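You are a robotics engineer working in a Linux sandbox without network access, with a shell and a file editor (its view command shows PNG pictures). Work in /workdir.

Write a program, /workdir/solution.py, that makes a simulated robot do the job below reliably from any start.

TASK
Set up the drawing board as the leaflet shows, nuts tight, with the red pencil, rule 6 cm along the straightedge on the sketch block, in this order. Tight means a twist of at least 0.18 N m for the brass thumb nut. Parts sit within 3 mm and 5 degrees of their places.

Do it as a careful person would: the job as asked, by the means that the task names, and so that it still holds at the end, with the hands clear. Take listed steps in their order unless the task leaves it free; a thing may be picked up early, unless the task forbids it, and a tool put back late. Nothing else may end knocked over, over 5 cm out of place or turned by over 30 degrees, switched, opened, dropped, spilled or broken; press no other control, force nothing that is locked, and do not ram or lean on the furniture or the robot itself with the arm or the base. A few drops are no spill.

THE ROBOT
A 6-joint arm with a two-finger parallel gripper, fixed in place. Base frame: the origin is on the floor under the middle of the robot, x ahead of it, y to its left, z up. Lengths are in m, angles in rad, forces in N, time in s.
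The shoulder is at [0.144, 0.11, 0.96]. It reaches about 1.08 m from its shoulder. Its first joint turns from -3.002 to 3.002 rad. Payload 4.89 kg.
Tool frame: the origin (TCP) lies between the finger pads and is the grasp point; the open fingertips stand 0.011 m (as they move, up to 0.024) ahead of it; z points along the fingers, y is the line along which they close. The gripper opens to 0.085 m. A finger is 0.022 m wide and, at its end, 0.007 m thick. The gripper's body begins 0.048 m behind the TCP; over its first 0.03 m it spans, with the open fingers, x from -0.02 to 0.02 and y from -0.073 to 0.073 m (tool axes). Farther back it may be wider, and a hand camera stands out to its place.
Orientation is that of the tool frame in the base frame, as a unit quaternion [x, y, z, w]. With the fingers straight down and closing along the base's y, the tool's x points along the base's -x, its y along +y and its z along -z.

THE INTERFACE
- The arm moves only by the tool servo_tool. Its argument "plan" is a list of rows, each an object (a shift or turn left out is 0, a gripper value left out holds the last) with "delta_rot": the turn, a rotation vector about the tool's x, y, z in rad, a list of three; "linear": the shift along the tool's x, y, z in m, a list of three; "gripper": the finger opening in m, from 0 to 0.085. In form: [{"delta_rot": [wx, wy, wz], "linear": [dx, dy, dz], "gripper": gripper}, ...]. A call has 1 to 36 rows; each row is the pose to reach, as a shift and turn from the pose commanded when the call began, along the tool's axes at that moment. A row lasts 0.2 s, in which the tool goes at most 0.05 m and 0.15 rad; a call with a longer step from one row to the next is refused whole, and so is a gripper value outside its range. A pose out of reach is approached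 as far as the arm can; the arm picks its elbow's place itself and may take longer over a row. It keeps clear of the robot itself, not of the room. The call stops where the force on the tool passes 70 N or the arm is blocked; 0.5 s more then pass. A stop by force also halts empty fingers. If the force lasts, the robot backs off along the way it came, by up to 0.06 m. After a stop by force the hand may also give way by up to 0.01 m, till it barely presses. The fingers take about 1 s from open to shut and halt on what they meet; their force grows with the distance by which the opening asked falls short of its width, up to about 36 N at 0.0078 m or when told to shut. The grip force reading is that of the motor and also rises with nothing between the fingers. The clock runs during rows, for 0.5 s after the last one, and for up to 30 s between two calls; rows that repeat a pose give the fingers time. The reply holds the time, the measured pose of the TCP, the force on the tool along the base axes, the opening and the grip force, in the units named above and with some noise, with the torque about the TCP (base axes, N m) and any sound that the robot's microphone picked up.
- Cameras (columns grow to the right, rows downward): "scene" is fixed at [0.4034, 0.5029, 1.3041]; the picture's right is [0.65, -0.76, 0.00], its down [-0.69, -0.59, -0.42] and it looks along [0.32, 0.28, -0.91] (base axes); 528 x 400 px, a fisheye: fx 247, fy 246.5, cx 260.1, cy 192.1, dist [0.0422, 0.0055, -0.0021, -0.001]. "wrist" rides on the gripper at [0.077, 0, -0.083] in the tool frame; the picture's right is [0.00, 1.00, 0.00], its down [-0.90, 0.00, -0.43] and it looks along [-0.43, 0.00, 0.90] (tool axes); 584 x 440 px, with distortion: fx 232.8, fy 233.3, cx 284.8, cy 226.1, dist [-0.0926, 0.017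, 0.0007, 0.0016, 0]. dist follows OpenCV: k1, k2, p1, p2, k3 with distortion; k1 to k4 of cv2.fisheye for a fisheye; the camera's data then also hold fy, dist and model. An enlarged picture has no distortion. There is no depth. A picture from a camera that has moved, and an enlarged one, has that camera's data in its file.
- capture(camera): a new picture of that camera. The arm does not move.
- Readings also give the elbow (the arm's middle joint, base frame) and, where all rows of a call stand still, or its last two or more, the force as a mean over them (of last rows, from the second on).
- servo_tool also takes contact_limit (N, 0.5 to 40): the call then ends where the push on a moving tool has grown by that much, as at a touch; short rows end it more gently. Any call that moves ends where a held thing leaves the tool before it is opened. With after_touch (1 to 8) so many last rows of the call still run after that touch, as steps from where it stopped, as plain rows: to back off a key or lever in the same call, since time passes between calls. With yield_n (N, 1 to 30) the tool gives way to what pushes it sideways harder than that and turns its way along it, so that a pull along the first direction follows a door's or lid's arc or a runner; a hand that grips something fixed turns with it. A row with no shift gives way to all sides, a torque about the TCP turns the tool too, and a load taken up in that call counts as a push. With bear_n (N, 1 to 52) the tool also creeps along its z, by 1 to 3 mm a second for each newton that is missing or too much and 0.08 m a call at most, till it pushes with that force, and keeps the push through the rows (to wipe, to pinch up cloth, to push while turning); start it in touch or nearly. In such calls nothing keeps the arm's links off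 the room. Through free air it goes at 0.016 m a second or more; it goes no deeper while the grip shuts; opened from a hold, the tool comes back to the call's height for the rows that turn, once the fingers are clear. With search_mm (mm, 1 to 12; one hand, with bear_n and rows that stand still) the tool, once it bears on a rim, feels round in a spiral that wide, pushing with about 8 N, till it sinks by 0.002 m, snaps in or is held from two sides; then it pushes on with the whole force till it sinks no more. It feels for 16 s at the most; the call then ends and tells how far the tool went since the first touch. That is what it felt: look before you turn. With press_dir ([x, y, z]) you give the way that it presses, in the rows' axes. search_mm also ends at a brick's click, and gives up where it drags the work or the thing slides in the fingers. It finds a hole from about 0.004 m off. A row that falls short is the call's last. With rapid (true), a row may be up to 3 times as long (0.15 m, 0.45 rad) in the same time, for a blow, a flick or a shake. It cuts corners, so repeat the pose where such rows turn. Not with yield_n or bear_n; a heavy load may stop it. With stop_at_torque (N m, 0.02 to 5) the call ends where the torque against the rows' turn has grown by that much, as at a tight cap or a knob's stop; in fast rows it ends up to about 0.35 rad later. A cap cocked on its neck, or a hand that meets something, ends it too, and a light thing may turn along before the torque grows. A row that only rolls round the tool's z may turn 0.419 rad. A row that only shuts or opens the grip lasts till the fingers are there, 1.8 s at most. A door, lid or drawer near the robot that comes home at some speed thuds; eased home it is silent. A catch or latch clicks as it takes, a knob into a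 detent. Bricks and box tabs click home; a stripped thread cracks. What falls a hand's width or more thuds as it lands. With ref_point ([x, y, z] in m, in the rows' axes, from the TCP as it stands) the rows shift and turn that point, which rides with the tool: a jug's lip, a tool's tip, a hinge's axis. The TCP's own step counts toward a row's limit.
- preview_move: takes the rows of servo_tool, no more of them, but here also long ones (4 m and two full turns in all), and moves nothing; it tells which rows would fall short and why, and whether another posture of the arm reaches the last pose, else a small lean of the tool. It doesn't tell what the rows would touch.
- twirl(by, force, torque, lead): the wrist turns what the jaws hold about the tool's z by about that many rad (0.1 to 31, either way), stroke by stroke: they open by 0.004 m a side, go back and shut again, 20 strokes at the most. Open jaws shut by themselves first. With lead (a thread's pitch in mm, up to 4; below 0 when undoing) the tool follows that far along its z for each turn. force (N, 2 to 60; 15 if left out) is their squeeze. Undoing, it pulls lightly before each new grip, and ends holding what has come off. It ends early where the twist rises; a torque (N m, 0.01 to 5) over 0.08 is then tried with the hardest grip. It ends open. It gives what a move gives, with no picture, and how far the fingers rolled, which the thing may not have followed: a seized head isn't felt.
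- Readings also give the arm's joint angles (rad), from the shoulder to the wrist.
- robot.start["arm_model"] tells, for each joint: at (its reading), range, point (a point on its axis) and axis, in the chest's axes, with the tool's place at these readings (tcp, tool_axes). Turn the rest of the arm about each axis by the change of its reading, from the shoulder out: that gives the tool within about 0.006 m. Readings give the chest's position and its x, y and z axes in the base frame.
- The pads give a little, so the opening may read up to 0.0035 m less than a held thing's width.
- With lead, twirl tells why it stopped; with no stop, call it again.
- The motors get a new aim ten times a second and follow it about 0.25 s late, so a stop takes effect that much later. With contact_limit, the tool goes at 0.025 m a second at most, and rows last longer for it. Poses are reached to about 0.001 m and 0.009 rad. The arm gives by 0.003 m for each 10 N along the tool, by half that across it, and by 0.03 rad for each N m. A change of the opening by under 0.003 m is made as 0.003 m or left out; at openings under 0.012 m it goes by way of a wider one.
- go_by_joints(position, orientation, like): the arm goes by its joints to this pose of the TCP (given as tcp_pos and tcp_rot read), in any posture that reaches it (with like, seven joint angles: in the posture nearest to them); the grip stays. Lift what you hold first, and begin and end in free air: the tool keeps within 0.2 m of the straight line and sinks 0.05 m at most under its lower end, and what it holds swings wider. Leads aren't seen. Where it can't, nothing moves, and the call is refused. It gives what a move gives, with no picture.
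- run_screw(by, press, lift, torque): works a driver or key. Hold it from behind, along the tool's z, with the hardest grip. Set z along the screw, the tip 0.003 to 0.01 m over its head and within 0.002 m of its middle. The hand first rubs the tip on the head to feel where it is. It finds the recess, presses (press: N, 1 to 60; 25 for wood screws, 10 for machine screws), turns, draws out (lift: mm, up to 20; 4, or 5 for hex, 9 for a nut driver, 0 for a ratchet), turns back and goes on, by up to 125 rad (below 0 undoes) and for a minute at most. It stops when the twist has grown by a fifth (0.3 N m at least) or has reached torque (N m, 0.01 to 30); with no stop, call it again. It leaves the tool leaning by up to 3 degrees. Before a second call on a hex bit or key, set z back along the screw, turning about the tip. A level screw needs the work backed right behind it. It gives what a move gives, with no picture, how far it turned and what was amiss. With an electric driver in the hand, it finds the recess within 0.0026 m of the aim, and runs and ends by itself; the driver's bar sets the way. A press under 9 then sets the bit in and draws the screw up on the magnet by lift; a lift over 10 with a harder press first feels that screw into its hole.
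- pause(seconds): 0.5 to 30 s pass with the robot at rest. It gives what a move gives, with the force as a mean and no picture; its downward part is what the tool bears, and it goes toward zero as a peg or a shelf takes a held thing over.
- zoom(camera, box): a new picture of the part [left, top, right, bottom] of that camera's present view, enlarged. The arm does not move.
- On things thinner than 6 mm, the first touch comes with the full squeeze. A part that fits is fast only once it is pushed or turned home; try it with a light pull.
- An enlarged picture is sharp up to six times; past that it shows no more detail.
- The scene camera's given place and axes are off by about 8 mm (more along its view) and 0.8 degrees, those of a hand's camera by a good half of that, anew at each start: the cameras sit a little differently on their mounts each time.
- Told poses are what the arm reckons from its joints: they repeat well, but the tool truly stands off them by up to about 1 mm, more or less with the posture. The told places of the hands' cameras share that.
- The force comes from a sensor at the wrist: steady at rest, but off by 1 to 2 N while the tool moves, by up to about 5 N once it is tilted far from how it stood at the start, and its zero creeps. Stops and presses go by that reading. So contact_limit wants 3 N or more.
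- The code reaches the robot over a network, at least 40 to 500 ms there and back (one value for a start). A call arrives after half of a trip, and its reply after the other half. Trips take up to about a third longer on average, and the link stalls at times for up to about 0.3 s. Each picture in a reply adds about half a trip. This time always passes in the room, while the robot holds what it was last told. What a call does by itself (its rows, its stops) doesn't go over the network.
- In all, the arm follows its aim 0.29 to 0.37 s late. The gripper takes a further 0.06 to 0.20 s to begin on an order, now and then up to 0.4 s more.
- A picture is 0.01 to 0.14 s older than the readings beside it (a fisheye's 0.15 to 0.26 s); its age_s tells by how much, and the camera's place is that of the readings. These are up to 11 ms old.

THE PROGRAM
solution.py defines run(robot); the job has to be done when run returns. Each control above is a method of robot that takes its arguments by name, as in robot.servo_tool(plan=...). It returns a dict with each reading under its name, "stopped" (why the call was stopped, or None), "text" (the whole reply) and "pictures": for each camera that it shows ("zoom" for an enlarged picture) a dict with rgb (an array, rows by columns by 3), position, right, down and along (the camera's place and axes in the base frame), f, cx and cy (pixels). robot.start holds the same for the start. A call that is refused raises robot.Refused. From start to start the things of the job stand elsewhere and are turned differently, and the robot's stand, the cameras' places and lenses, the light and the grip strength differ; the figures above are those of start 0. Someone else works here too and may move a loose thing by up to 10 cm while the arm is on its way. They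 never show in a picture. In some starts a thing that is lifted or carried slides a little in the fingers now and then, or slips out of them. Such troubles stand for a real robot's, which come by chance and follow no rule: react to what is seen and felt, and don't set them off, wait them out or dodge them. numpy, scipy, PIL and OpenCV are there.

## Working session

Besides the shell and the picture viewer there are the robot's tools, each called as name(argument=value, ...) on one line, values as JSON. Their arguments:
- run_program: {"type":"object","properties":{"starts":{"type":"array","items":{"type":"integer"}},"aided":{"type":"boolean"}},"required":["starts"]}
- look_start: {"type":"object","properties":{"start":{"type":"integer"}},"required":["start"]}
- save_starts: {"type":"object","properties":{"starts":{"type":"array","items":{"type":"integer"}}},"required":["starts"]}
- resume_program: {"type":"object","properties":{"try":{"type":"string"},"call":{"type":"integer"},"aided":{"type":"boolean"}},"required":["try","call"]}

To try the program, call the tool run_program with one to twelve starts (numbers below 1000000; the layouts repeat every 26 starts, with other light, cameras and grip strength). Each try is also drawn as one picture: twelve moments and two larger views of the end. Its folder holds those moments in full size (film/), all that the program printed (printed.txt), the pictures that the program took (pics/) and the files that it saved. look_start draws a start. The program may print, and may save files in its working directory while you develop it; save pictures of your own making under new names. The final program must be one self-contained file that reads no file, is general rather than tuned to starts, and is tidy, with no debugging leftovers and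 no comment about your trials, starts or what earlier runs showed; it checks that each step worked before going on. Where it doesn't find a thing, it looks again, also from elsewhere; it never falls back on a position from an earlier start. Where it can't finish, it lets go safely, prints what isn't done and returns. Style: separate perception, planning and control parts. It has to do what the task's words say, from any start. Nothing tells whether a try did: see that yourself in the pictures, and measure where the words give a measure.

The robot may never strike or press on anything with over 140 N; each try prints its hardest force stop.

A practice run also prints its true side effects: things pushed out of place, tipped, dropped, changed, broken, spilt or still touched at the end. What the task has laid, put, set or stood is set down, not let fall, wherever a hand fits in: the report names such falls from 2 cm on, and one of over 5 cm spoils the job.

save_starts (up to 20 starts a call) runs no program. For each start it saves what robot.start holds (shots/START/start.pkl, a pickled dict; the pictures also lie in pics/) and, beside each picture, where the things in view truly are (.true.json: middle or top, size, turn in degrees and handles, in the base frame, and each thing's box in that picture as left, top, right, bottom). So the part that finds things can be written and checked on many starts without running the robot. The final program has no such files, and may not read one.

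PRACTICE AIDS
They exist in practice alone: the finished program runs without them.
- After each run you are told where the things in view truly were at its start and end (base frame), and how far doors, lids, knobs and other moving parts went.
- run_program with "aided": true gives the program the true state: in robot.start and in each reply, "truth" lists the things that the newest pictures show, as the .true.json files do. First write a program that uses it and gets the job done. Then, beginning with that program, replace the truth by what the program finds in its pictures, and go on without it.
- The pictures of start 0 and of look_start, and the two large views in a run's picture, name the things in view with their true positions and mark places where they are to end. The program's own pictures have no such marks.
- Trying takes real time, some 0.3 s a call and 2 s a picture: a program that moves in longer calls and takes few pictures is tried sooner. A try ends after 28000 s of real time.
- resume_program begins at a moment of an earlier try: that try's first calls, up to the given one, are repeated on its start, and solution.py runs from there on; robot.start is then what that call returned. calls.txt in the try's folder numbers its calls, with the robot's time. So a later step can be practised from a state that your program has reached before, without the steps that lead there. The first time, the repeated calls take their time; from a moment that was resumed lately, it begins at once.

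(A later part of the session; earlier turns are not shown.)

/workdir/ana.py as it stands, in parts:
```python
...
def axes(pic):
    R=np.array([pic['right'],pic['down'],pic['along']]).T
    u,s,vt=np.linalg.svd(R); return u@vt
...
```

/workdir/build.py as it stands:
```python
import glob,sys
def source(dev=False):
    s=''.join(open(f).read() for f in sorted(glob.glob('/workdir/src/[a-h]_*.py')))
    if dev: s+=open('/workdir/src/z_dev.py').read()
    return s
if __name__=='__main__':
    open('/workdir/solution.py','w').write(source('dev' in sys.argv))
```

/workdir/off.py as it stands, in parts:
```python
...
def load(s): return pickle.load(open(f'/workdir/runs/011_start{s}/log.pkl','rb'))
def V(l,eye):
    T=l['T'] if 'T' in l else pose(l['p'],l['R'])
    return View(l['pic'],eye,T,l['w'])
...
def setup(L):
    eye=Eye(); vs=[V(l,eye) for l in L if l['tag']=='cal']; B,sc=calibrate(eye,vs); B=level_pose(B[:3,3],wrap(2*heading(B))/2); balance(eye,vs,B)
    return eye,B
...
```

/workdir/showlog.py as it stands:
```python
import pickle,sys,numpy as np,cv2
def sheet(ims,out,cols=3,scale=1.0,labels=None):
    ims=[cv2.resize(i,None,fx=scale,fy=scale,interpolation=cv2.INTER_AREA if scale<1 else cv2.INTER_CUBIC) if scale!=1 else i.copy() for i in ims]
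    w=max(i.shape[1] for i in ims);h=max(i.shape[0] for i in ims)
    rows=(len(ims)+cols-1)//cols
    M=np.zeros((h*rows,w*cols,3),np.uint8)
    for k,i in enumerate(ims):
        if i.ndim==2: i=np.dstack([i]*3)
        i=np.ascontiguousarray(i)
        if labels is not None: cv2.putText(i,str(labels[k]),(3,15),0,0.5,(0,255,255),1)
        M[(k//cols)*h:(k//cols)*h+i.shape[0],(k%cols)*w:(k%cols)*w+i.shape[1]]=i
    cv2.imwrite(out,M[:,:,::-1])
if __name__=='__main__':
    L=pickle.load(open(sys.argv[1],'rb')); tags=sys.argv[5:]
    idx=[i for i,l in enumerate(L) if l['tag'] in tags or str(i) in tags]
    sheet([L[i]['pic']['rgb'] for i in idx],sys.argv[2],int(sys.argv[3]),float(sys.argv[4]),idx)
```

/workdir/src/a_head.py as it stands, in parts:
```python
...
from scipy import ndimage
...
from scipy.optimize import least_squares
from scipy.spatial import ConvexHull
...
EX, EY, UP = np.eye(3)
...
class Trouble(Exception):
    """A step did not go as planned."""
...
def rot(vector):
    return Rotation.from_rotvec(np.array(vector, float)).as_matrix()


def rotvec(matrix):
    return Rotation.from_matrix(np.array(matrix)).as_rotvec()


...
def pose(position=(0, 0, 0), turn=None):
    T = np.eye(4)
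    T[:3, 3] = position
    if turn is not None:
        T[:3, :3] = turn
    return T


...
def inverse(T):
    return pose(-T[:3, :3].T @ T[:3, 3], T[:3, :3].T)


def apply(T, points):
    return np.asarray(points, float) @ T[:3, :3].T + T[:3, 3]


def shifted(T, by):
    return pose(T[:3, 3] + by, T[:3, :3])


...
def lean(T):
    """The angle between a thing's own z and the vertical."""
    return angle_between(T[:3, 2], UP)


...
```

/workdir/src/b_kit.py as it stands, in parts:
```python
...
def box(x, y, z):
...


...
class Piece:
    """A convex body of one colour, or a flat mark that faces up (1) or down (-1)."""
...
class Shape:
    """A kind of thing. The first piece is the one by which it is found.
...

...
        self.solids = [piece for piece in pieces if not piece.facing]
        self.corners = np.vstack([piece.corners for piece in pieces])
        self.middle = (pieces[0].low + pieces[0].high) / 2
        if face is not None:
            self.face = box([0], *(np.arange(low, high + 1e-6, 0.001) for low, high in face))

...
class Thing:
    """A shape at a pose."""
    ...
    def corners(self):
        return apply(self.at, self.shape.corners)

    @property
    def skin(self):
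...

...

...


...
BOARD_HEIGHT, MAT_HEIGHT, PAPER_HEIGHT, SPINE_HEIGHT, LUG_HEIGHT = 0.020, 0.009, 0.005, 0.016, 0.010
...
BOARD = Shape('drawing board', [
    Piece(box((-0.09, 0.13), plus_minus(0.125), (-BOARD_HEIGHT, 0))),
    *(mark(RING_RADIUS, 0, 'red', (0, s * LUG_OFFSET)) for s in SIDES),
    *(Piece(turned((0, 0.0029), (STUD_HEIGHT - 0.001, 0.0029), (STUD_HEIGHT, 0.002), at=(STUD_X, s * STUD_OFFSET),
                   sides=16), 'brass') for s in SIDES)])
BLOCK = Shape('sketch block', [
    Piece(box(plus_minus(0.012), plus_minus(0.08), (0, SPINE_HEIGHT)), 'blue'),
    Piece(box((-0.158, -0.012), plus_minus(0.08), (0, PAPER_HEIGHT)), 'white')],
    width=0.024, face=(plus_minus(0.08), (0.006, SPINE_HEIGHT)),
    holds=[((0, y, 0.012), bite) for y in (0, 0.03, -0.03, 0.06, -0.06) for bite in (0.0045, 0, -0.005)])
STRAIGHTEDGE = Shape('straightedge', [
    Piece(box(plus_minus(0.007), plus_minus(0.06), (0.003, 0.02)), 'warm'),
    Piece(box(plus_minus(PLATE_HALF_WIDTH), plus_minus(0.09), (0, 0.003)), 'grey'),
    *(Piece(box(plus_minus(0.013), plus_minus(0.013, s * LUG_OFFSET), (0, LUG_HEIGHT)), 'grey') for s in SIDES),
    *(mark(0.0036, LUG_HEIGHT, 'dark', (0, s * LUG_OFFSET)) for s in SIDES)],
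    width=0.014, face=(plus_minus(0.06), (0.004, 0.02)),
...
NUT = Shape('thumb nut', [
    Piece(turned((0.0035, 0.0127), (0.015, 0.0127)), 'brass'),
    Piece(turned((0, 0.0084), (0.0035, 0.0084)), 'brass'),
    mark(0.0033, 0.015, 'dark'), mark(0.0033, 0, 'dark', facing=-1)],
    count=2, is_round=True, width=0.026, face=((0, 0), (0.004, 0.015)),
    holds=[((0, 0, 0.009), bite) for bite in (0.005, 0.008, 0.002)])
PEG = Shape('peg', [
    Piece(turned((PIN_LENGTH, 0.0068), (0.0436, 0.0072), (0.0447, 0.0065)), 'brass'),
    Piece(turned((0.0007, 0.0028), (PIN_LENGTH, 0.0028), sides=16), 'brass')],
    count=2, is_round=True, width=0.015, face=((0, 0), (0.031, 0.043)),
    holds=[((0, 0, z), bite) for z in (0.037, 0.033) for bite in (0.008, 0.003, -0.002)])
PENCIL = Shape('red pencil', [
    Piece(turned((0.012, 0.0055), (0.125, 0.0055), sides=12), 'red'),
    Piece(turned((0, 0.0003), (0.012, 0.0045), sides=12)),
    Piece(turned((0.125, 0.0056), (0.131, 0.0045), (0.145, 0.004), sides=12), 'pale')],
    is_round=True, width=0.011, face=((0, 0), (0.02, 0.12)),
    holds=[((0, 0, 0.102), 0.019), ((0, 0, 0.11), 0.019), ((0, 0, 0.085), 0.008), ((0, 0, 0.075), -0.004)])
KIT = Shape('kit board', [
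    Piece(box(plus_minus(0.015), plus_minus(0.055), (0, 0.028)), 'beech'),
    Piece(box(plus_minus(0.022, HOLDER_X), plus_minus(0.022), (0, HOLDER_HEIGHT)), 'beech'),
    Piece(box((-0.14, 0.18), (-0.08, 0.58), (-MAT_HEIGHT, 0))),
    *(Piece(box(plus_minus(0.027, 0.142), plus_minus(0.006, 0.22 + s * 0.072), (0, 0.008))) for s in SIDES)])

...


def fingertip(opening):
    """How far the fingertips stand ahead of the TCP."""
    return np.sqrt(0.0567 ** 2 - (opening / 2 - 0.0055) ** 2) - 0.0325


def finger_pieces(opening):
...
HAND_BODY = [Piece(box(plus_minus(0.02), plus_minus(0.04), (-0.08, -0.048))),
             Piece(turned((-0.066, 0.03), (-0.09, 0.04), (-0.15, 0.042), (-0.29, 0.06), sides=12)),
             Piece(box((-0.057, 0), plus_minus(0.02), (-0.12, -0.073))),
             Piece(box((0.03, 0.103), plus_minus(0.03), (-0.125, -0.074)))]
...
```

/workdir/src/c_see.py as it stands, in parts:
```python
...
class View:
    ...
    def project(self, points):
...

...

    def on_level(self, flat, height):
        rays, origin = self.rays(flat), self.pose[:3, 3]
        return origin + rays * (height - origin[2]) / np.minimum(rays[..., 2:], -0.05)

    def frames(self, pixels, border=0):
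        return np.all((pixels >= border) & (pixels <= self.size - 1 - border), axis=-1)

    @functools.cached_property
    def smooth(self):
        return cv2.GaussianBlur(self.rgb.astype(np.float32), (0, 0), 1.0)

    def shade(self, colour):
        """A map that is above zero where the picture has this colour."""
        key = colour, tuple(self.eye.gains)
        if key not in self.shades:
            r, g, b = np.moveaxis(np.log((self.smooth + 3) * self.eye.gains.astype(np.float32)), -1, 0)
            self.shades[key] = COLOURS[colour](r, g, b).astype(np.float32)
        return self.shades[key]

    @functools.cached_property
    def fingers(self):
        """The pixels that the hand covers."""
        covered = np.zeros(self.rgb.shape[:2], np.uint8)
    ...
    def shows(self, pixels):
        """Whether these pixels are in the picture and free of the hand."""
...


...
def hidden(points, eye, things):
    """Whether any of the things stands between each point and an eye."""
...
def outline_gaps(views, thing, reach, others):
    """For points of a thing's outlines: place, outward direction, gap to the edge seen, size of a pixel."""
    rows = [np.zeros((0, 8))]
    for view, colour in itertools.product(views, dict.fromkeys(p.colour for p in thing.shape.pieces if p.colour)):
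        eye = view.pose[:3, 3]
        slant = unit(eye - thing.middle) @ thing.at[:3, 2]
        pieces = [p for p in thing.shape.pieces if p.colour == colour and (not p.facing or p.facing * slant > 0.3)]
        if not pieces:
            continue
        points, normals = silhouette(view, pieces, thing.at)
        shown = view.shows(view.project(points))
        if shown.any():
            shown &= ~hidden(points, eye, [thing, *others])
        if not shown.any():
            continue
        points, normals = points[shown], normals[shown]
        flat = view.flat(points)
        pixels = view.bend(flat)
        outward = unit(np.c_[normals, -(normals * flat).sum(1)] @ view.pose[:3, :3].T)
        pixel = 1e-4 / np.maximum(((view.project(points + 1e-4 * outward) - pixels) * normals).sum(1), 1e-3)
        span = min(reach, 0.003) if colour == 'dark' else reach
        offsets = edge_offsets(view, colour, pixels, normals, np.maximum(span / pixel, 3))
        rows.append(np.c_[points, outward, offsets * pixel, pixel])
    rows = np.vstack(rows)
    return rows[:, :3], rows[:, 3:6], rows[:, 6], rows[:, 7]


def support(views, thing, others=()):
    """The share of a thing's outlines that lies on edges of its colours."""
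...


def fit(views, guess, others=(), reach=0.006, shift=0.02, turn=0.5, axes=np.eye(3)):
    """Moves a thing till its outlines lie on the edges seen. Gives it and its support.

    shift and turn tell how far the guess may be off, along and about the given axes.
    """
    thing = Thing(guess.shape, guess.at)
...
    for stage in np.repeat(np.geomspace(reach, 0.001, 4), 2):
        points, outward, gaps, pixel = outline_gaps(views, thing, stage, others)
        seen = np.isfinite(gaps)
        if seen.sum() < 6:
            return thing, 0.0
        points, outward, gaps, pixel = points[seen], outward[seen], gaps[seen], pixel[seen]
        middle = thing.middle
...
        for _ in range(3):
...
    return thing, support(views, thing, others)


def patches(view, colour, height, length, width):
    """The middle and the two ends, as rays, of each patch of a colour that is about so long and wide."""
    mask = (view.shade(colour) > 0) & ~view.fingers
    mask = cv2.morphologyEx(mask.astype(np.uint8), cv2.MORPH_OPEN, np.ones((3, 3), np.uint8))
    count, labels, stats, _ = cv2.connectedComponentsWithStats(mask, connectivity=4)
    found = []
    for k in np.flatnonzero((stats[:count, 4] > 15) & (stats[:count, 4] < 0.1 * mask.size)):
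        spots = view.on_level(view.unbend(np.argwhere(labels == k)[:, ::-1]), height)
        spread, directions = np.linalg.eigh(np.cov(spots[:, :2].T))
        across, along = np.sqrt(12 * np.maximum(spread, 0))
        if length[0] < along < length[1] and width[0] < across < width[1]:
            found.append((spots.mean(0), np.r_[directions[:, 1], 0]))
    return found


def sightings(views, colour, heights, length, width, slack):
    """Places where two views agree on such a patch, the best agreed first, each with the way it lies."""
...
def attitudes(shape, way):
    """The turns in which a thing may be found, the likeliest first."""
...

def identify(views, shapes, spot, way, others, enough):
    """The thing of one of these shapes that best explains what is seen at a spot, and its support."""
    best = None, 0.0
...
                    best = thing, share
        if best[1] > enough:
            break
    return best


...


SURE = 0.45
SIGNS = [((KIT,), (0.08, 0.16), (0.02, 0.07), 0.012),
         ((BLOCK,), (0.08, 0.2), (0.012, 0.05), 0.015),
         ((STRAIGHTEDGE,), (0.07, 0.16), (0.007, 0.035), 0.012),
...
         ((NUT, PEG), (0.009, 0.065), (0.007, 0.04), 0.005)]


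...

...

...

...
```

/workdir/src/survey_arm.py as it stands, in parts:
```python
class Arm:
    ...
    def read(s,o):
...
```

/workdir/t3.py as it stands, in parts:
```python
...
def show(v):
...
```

```bash
cd /workdir && python3 - <<'E'
s=open('src/b_kit.py').read()
s=s.replace('''    def __init__(self, name, pieces, is_round=False, width=None, face=None, holds=()):
        self.name, self.pieces, self.is_round, self.width, self.holds = name, pieces, is_round, width, holds
''','''    def __init__(self, name, pieces, count=1, is_round=False, width=None, face=None, holds=()):
        self.name, self.pieces, self.count, self.is_round = name, pieces, count, is_round
        self.width, self.holds = width, holds
''')
s=s.replace("is_round=True, width=0.026","count=2, is_round=True, width=0.026").replace("is_round=True, width=0.015","count=2, is_round=True, width=0.015")
s=s.replace('''        return apply(self.at, self.shape.corners)
''','''        return apply(self.at, self.shape.corners)

    @property
    def skin(self):
        return apply(self.at, self.shape.skin)

    def moved(self, by):
        return Thing(self.shape, by @ self.at)

    def distance(self, points, within=0.03):
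        """How near the nearest of these points comes, up to a bound."""
        local = apply(inverse(self.at), points)
        low, high = local.min(0), local.max(0)
        least = within
        for piece in self.shape.solids:
            if np.all(low < piece.high + least) and np.all(high > piece.low - least):
                near = local[np.all((local > piece.low - least) & (local < piece.high + least), axis=1)]
                if len(near):
                    least = min(least, piece.distance(near).min())
        return least
''')
s=s.replace("0.122","0.125").replace("(0.128, 0.0045)","(0.131, 0.0045)")
s=s.replace('''

def fingertip(''','''
TABLE = Shape('table with the leaflet', [
    Piece(box((-0.6, 0.6), (-0.6, 1.2), (-0.05, -MAT_HEIGHT))),
    Piece(np.vstack([box((0.195, 0.4), (0.005, 0.54), [-MAT_HEIGHT]), box((0.39, 0.4), (0.005, 0.54), [0.26])]))])


def fingertip(''')
s+='''

@functools.cache
def hand_skin(opening):
    """Points all over the hand, in the tool frame."""
    fingers = [piece.skin(0.004 if k % 3 == 0 else 0.008) for k, piece in enumerate(finger_pieces(opening))]
    return np.vstack(fingers + [piece.skin(0.012) for piece in HAND_BODY])
'''
open('src/b_kit.py','w').write(s)

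s=open('src/c_see.py').read()
s=s.replace('''        rows.append(np.c_[points, outward, offsets * pixel, pixel])
    rows = np.vstack(rows)
    return rows[:, :3], rows[:, 3:6], rows[:, 6], rows[:, 7]
''','''        rows.append(np.c_[points, outward, offsets * pixel, pixel])
    rows = np.vstack(rows)
    return rows[:, :3], rows[:, 3:6], rows[:, 6], rows[:, 7]
''')
a=s.index("    thing = Thing(guess.shape, guess.at)"); b=s.index("def patches(")
s=s[:a]+'''    thing = Thing(guess.shape, guess.at)
    doubt = np.r_[np.broadcast_to(shift, 3), np.broadcast_to(turn, 3), 0.0003]
    prior = block_diag(axes.T, axes.T, 1) / doubt[:, None]
    for stage in np.repeat(np.geomspace(reach, 0.001, 4), 2):
        points, outward, gaps, pixel = outline_gaps(views, thing, stage, others)
        seen = np.isfinite(gaps)
        if seen.sum() < 6:
            return thing, 0.0
        points, outward, gaps, pixel = points[seen], outward[seen], gaps[seen], pixel[seen]
        middle = thing.middle
        slopes = np.c_[outward, np.cross(points - middle, outward), np.ones(len(gaps))]
        gone = np.r_[middle - guess.middle, rotvec(thing.at[:3, :3] @ guess.at[:3, :3].T), 0]
        step = np.zeros(7)
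        for _ in range(3):
            outlying = np.hypot(1, (gaps - slopes @ step) / (0.3 * stage + 0.3 * pixel))
            weights = 1 / (0.0008 + pixel) / outlying ** 1.5
            step = np.linalg.lstsq(np.vstack([slopes * weights[:, None], prior]),
                                   np.r_[gaps * weights, -prior @ gone], rcond=None)[0]
        thing.at = pose(middle + step[:3], rot(step[3:6])) @ shifted(thing.at, -middle)
    return thing, support(views, thing, others)


'''+s[b:]
a=s.index("def identify(")
s=s[:a]+'''def identify(views, shapes, spot, way, others, enough):
    """The thing of one of these shapes that best explains what is seen at a spot, and its support."""
    best = None, 0.0
    for rank, turns in enumerate(itertools.zip_longest(*(attitudes(shape, way) for shape in shapes))):
        for shape, turn in zip(shapes, turns):
            for slide in () if turn is None else (0, 0.02) if shape is PENCIL else (0,):
                guess = Thing(shape, pose(spot - turn @ (shape.middle + UP * slide), turn))
                thing, share = fit(views, guess, others, 0.006 if shape in (NUT, PEG) else 0.014,
                                   turn=0.5 if shape.is_round else (0.1, 0.1, 0.3))
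                upside_down = lean(thing.at) > 2
                if share > best[1] + (0.1 if upside_down else 0.02 if rank else 0):
                    best = thing, share
        if best[1] > enough:
            break
    return best


def showing(views, point, others=(), most=4):
    """The views that have a free sight of a point, the nearest first."""
    point = np.array([point])
    free = [v for v in views if v.shows(v.project(point))[0] and not hidden(point, v.pose[:3, 3], others)[0]]
    return sorted(free, key=lambda v: np.linalg.norm(point - v.pose[:3, 3]) / v.focal[0])[:most]


SURE = 0.45
SIGNS = [((KIT,), (0.08, 0.16), (0.02, 0.07), 0.012),
         ((BLOCK,), (0.08, 0.2), (0.012, 0.05), 0.015),
         ((STRAIGHTEDGE,), (0.07, 0.16), (0.007, 0.035), 0.012),
         ((PENCIL,), (0.03, 0.2), (0.005, 0.025), 0.008),
         ((NUT, PEG), (0.009, 0.065), (0.007, 0.04), 0.005)]


class Scene:
    """Where the things are believed to be."""

    def __init__(self, board):
        self.things = [Thing(BOARD, board)]

    def all(self, *shapes):
        return [thing for thing in self.things if thing.shape in shapes]

    def one(self, shape):
        if not self.all(shape):
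            raise Trouble(f'the {shape.name} is not to be seen')
        return self.all(shape)[0]

    def without(self, *things):
        return [thing for thing in self.things if thing not in things]

    @property
    def board(self):
        return self.things[0].at

    @property
    def table_height(self):
        return self.board[2, 3] - BOARD_HEIGHT - MAT_HEIGHT

    def floor_under(self, point, thing=None):
        """The height of what lies under a point."""
        column = np.array([(point[0], point[1], z) for z in np.arange(self.table_height, point[2], 0.00025)])
        top = self.table_height
        for other in self.without(thing) if len(column) else ():
            for piece in other.shape.solids:
                inside = piece.distance(apply(inverse(other.at), column)) <= 0
                top = max([top, *column[inside, 2]])
        return top

    def update(self, views, kinds):
        """Brings the things of these kinds up to date with what the views show."""
        for shapes, length, width, slack in (sign for sign in SIGNS if set(sign[0]) & set(kinds)):
            before, self.things = self.all(*shapes), self.without(*self.all(*shapes))
            unseen = [old for old in before if not self.confirm(views, old)]
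            heights = self.table_height - 0.003, self.table_height + 0.12
            for spot, way in sightings(views, shapes[0].pieces[0].colour, heights, length, width, slack):
                missing = [shape for shape in shapes if len(self.all(shape)) < shape.count]
                if missing and all(np.linalg.norm(spot - known.middle) > 0.016 for known in self.all(*shapes)):
                    self.admit(*identify(showing(views, spot), missing, spot, way, self.things, 0.62))
            for old in unseen:
                if len(showing(views, old.middle, self.things)) < 2 and len(self.all(old.shape)) < old.shape.count:
                    self.things.append(old)

    def confirm(self, views, old):
        """Keeps a thing if the views show it where it was."""
        near = showing(views, old.middle)
        thing, share = fit(near, old, self.things, 0.004, 0.003, 0.1)
        if len(near) < 2 or share < SURE:
            return False
        if np.linalg.norm(thing.corners - old.corners, axis=1).max() > 0.004:
            old.at = thing.at
        self.things.append(old)
        return True

    def admit(self, thing, share):
        """Adds a thing that is well seen, lies above the table and is not one already known."""
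        if share > SURE and -0.006 < thing.corners[:, 2].min() - self.table_height < 0.07:
            if all(other.distance(thing.skin) > -0.002 for other in self.all(NUT, PEG) if thing.shape in (NUT, PEG)):
                self.things.append(thing)
'''
open('src/c_see.py','w').write(s)
s=open('src/a_head.py').read()
s=s.replace("from scipy.optimize","from scipy.linalg import block_diag\nfrom scipy.optimize")
open('src/a_head.py','w').write(s)
E
cat > t7.py <<'E'
from off import *
NAMES={'kit board':'ruling kit board','sketch block':'sketch block','straightedge':'steel straightedge','red pencil':'red pencil','thumb nut':'brass thumb nut','peg':'brass peg'}
def centre(th):
    if th.shape is BLOCK: return apply(th.at,[-0.073,0,0.008])
    if th.shape is KIT: return apply(th.at,[0.02,0.25,0.023])
    return apply(th.at,[0,0,{NUT:0.0075,PEG:0.0225,PENCIL:0.0725,STRAIGHTEDGE:0.01}[th.shape]])
if __name__=='__main__':
  for s in map(int,sys.argv[1:]):
    L=load(s); eye,B=setup(L); W=[V(l,eye) for l in L if l['tag'] in('parts','blk','over')]+[V(L[i],eye) for i in (1,7)]
    Z=[V(l,eye) for l in L if l['tag']=='partz']
    T=[t for l in L for t in l['truth']]
    sc=Scene(B); t0=time.time(); sc.update(W,[KIT,BLOCK,STRAIGHTEDGE,PENCIL,NUT]); t1=time.time(); sc.update(W,[KIT,BLOCK,STRAIGHTEDGE,PENCIL,NUT])
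    out=f'{s} t {t1-t0:.0f} {time.time()-t1:.0f} n={len(sc.things)-1} '
    for th in sc.things[1:]:
        extra=''
        if th.shape in (NUT,PEG):
            th2,sh=identify(showing(Z,th.middle),[th.shape],th.middle,EX,sc.without(th),0.8); th.at=th2.at; extra=f' s{sh:.2f}'
        t=min((t for t in T if t['name']==NAMES[th.shape.name]),key=lambda t:np.linalg.norm(np.array(t['centre'])-centre(th)))
        e=np.array(t['centre'])-centre(th)-(np.array([round(B[0,3]/0.05+.1)*0.05-0.005,round((B[1,3]-.04)/0.05)*0.05+.04,0.759])-B[:3,3])
        out+=f"| {th.shape.name[-4:]} {np.abs(e[:2]).max()*1000:.1f} {e[2]*1000:.1f} {np.degrees(lean(th.at)):.0f}/{t['tilt']}{extra} "
    print(out); pickle.dump((B,[(t.shape.name,t.at) for t in sc.things]),open(f'tmp/scene{s}.pkl','wb'))
E
python3 t7.py 1 2 3 4 5 6 > tmp/o1 & sleep 1; python3 t7.py 7 8 9 10 11 12 > tmp/o2; wait; cat tmp/o1 tmp/o2
```

```text
1 t 3 2 n=8 | oard 0.2 -1.1 0/0 | lock 0.1 0.7 0/0 | edge 0.6 -0.2 1/0 | ncil 0.8 0.5 2/2 |  nut 0.5 -0.7 2/0 s0.87 | peg 0.3 -0.8 1/0 s0.87 |  nut 0.4 -0.5 1/0 s0.86 | peg 0.4 -0.5 0/0 s0.93 
2 t 5 2 n=8 | oard 0.6 1.4 0/0 | lock 0.4 -0.6 2/0 | edge 0.7 0.2 1/0 | ncil 0.8 0.5 2/2 | peg 0.3 -0.0 1/0 s0.82 |  nut 0.2 -0.1 2/0 s0.74 | peg 0.2 0.1 0/0 s0.88 |  nut 0.3 -0.6 0/0 s0.95 
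3 t 3 1 n=8 | oard 0.7 0.9 0/0 | lock 0.4 -1.1 1/0 | edge 0.7 0.3 1/0 | ncil 0.8 0.2 2/2 | peg 0.2 -0.2 0/0 s0.86 | peg 0.2 0.1 0/0 s0.79 |  nut 0.3 0.2 49/49 s0.88 |  nut 0.8 -0.4 16/17 s0.90 
4 t 16 12 n=6 | oard 1.6 -0.1 1/0 | lock 0.9 -2.2 2/0 | edge 1.5 2.5 2/0 | ncil 1.3 0.2 2/2 |  nut 0.3 -0.7 1/0 s0.77 | peg 0.5 0.0 1/0 s0.79 
5 t 6 1 n=8 | oard 1.5 -1.0 1/0 | lock 1.9 0.8 0/0 | edge 2.9 3.7 2/0 | ncil 2.3 0.3 1/2 |  nut 0.5 -0.5 3/0 s0.68 | peg 0.9 -0.5 0/0 s0.66 | peg 1.7 0.8 0/0 s0.89 |  nut 1.0 -0.3 1/0 s0.74 
6 t 4 3 n=6 | lock 0.6 -1.1 1/0 | edge 0.9 -0.6 1/0 |  nut 0.3 0.0 1/0 s0.92 | peg 0.8 -0.0 1/0 s0.77 |  nut 0.4 -0.2 1/0 s0.82 | peg 0.4 -0.0 1/0 s0.79 
7 t 3 2 n=8 | oard 0.3 -2.5 1/0 | lock 1.1 -0.3 1/0 | edge 0.7 -0.2 2/0 | ncil 1.2 0.6 2/2 | peg 0.3 -0.0 1/0 s0.78 |  nut 0.1 -0.1 42/42 s0.85 |  nut 0.7 -0.9 16/17 s0.93 | peg 0.4 -0.8 0/0 s0.92 
8 t 6 2 n=8 | oard 0.4 0.8 0/0 | lock 0.6 -3.3 1/0 | edge 0.7 -0.4 1/0 | ncil 1.3 1.1 1/2 | peg 0.2 -0.5 0/0 s0.78 |  nut 0.2 -0.8 1/0 s0.89 | peg 0.6 -0.9 0/0 s0.83 |  nut 0.4 -0.3 4/0 s0.71 
9 t 3 1 n=8 | oard 0.3 -0.5 0/0 | lock 0.5 -1.5 1/0 | edge 0.2 0.4 2/0 | ncil 0.7 0.5 2/2 | peg 0.1 -0.4 1/0 s0.83 |  nut 0.3 -0.2 1/0 s0.80 |  nut 0.1 -0.4 1/0 s0.85 | peg 0.1 -0.5 0/0 s0.93 
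10 t 4 2 n=8 | oard 0.5 2.0 1/0 | lock 0.6 0.4 0/0 | edge 1.1 -0.9 1/0 | ncil 0.2 -0.9 2/2 | peg 1.1 -0.2 1/0 s0.82 |  nut 0.3 -0.9 0/0 s0.88 | peg 0.2 -0.9 0/0 s0.83 |  nut 0.5 -1.2 2/0 s0.83 
11 t 2 1 n=8 | oard 0.9 1.6 1/0 | lock 0.5 -1.1 1/0 | edge 0.7 -0.9 1/0 | ncil 0.5 -0.3 2/2 |  nut 0.9 -0.2 6/0 s0.81 | peg 0.1 -1.3 0/0 s0.86 |  nut 0.1 -0.7 3/0 s0.81 | peg 0.1 -1.5 0/0 s0.87 
12 t 4 2 n=8 | oard 0.2 -0.2 0/0 | lock 0.2 0.9 0/0 | edge 0.4 -0.3 1/0 | ncil 0.6 -12.9 179/2 |  nut 0.2 -0.4 1/0 s0.83 |  nut 0.2 -0.1 41/41 s0.82 | peg 0.2 -0.4 0/0 s0.76 | peg 0.2 -0.3 0/0 s0.83 
```

```bash
cd /workdir && cat > t8.py <<'E'
from off import *
ims=[]
for s,k in [(4,4),(6,0),(6,3),(12,3)]:
    L=load(s); eye,B=setup(L); W=[V(l,eye) for l in L if l['tag'] in('parts','blk','over')]+[V(L[i],eye) for i in (1,7)]
    sc=Scene(B); sc.update(W,[KIT,PENCIL] if k==4 else [KIT] if k==3 else [])
    shapes,length,width,slack=SIGNS[k]; col=shapes[0].pieces[0].colour
    for spot,way in sightings(W,col,(sc.table_height-.003,sc.table_height+.12),length,width,slack)[:6]:
        n=showing(W,spot); th,sh=identify(n,shapes,spot,way,sc.things,0.62)
        print(s,col,(spot-B[:3,3]).round(3),len(n),th and th.shape.name,round(sh,2),th and round(np.degrees(lean(th.at))))
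    if (s,k) in [(4,4),(6,0)]:
      for v in W[2:5]:
        im=v.rgb.copy(); cv2.drawContours(im,cv2.findContours((v.shade(col)>0).astype(np.uint8),cv2.RETR_LIST,cv2.CHAIN_APPROX_NONE)[0],-1,(0,255,0),1); ims.append(im[40:400,60:560])
sheet(ims,'tmp/a.png',3,1)
E
python3 t8.py
```

```text
4 brass [ 0.177 -0.187  0.013] 4 peg 0.43 14
4 brass [-0.075 -0.295 -0.011] 4 thumb nut 0.8 4
4 brass [ 0.196 -0.271 -0.017] 4 peg 0.53 16
4 brass [ 0.094 -0.275  0.014] 4 peg 0.57 5
4 brass [ 0.151 -0.178  0.038] 4 thumb nut 0.23 73
4 brass [ 0.158 -0.189  0.033] 4 peg 0.43 15
6 beech [ 0.035 -0.221 -0.006] 4 kit board 0.8 1
6 beech [ 0.253 -0.119  0.001] 4 kit board 0.36 1
6 beech [ 0.132 -0.221  0.034] 4 kit board 0.09 6
6 beech [ 0.274 -0.124 -0.02 ] 4 kit board 0.33 14
6 beech [0.278 0.04  0.003] 4 kit board 0.31 2
6 beech [ 0.002  0.45  -0.017] 3 kit board 0.22 1
6 red [ 0.132 -0.22   0.074] 4 red pencil 0.42 2
12 red [ 0.132 -0.22   0.073] 4 red pencil 0.67 179
```

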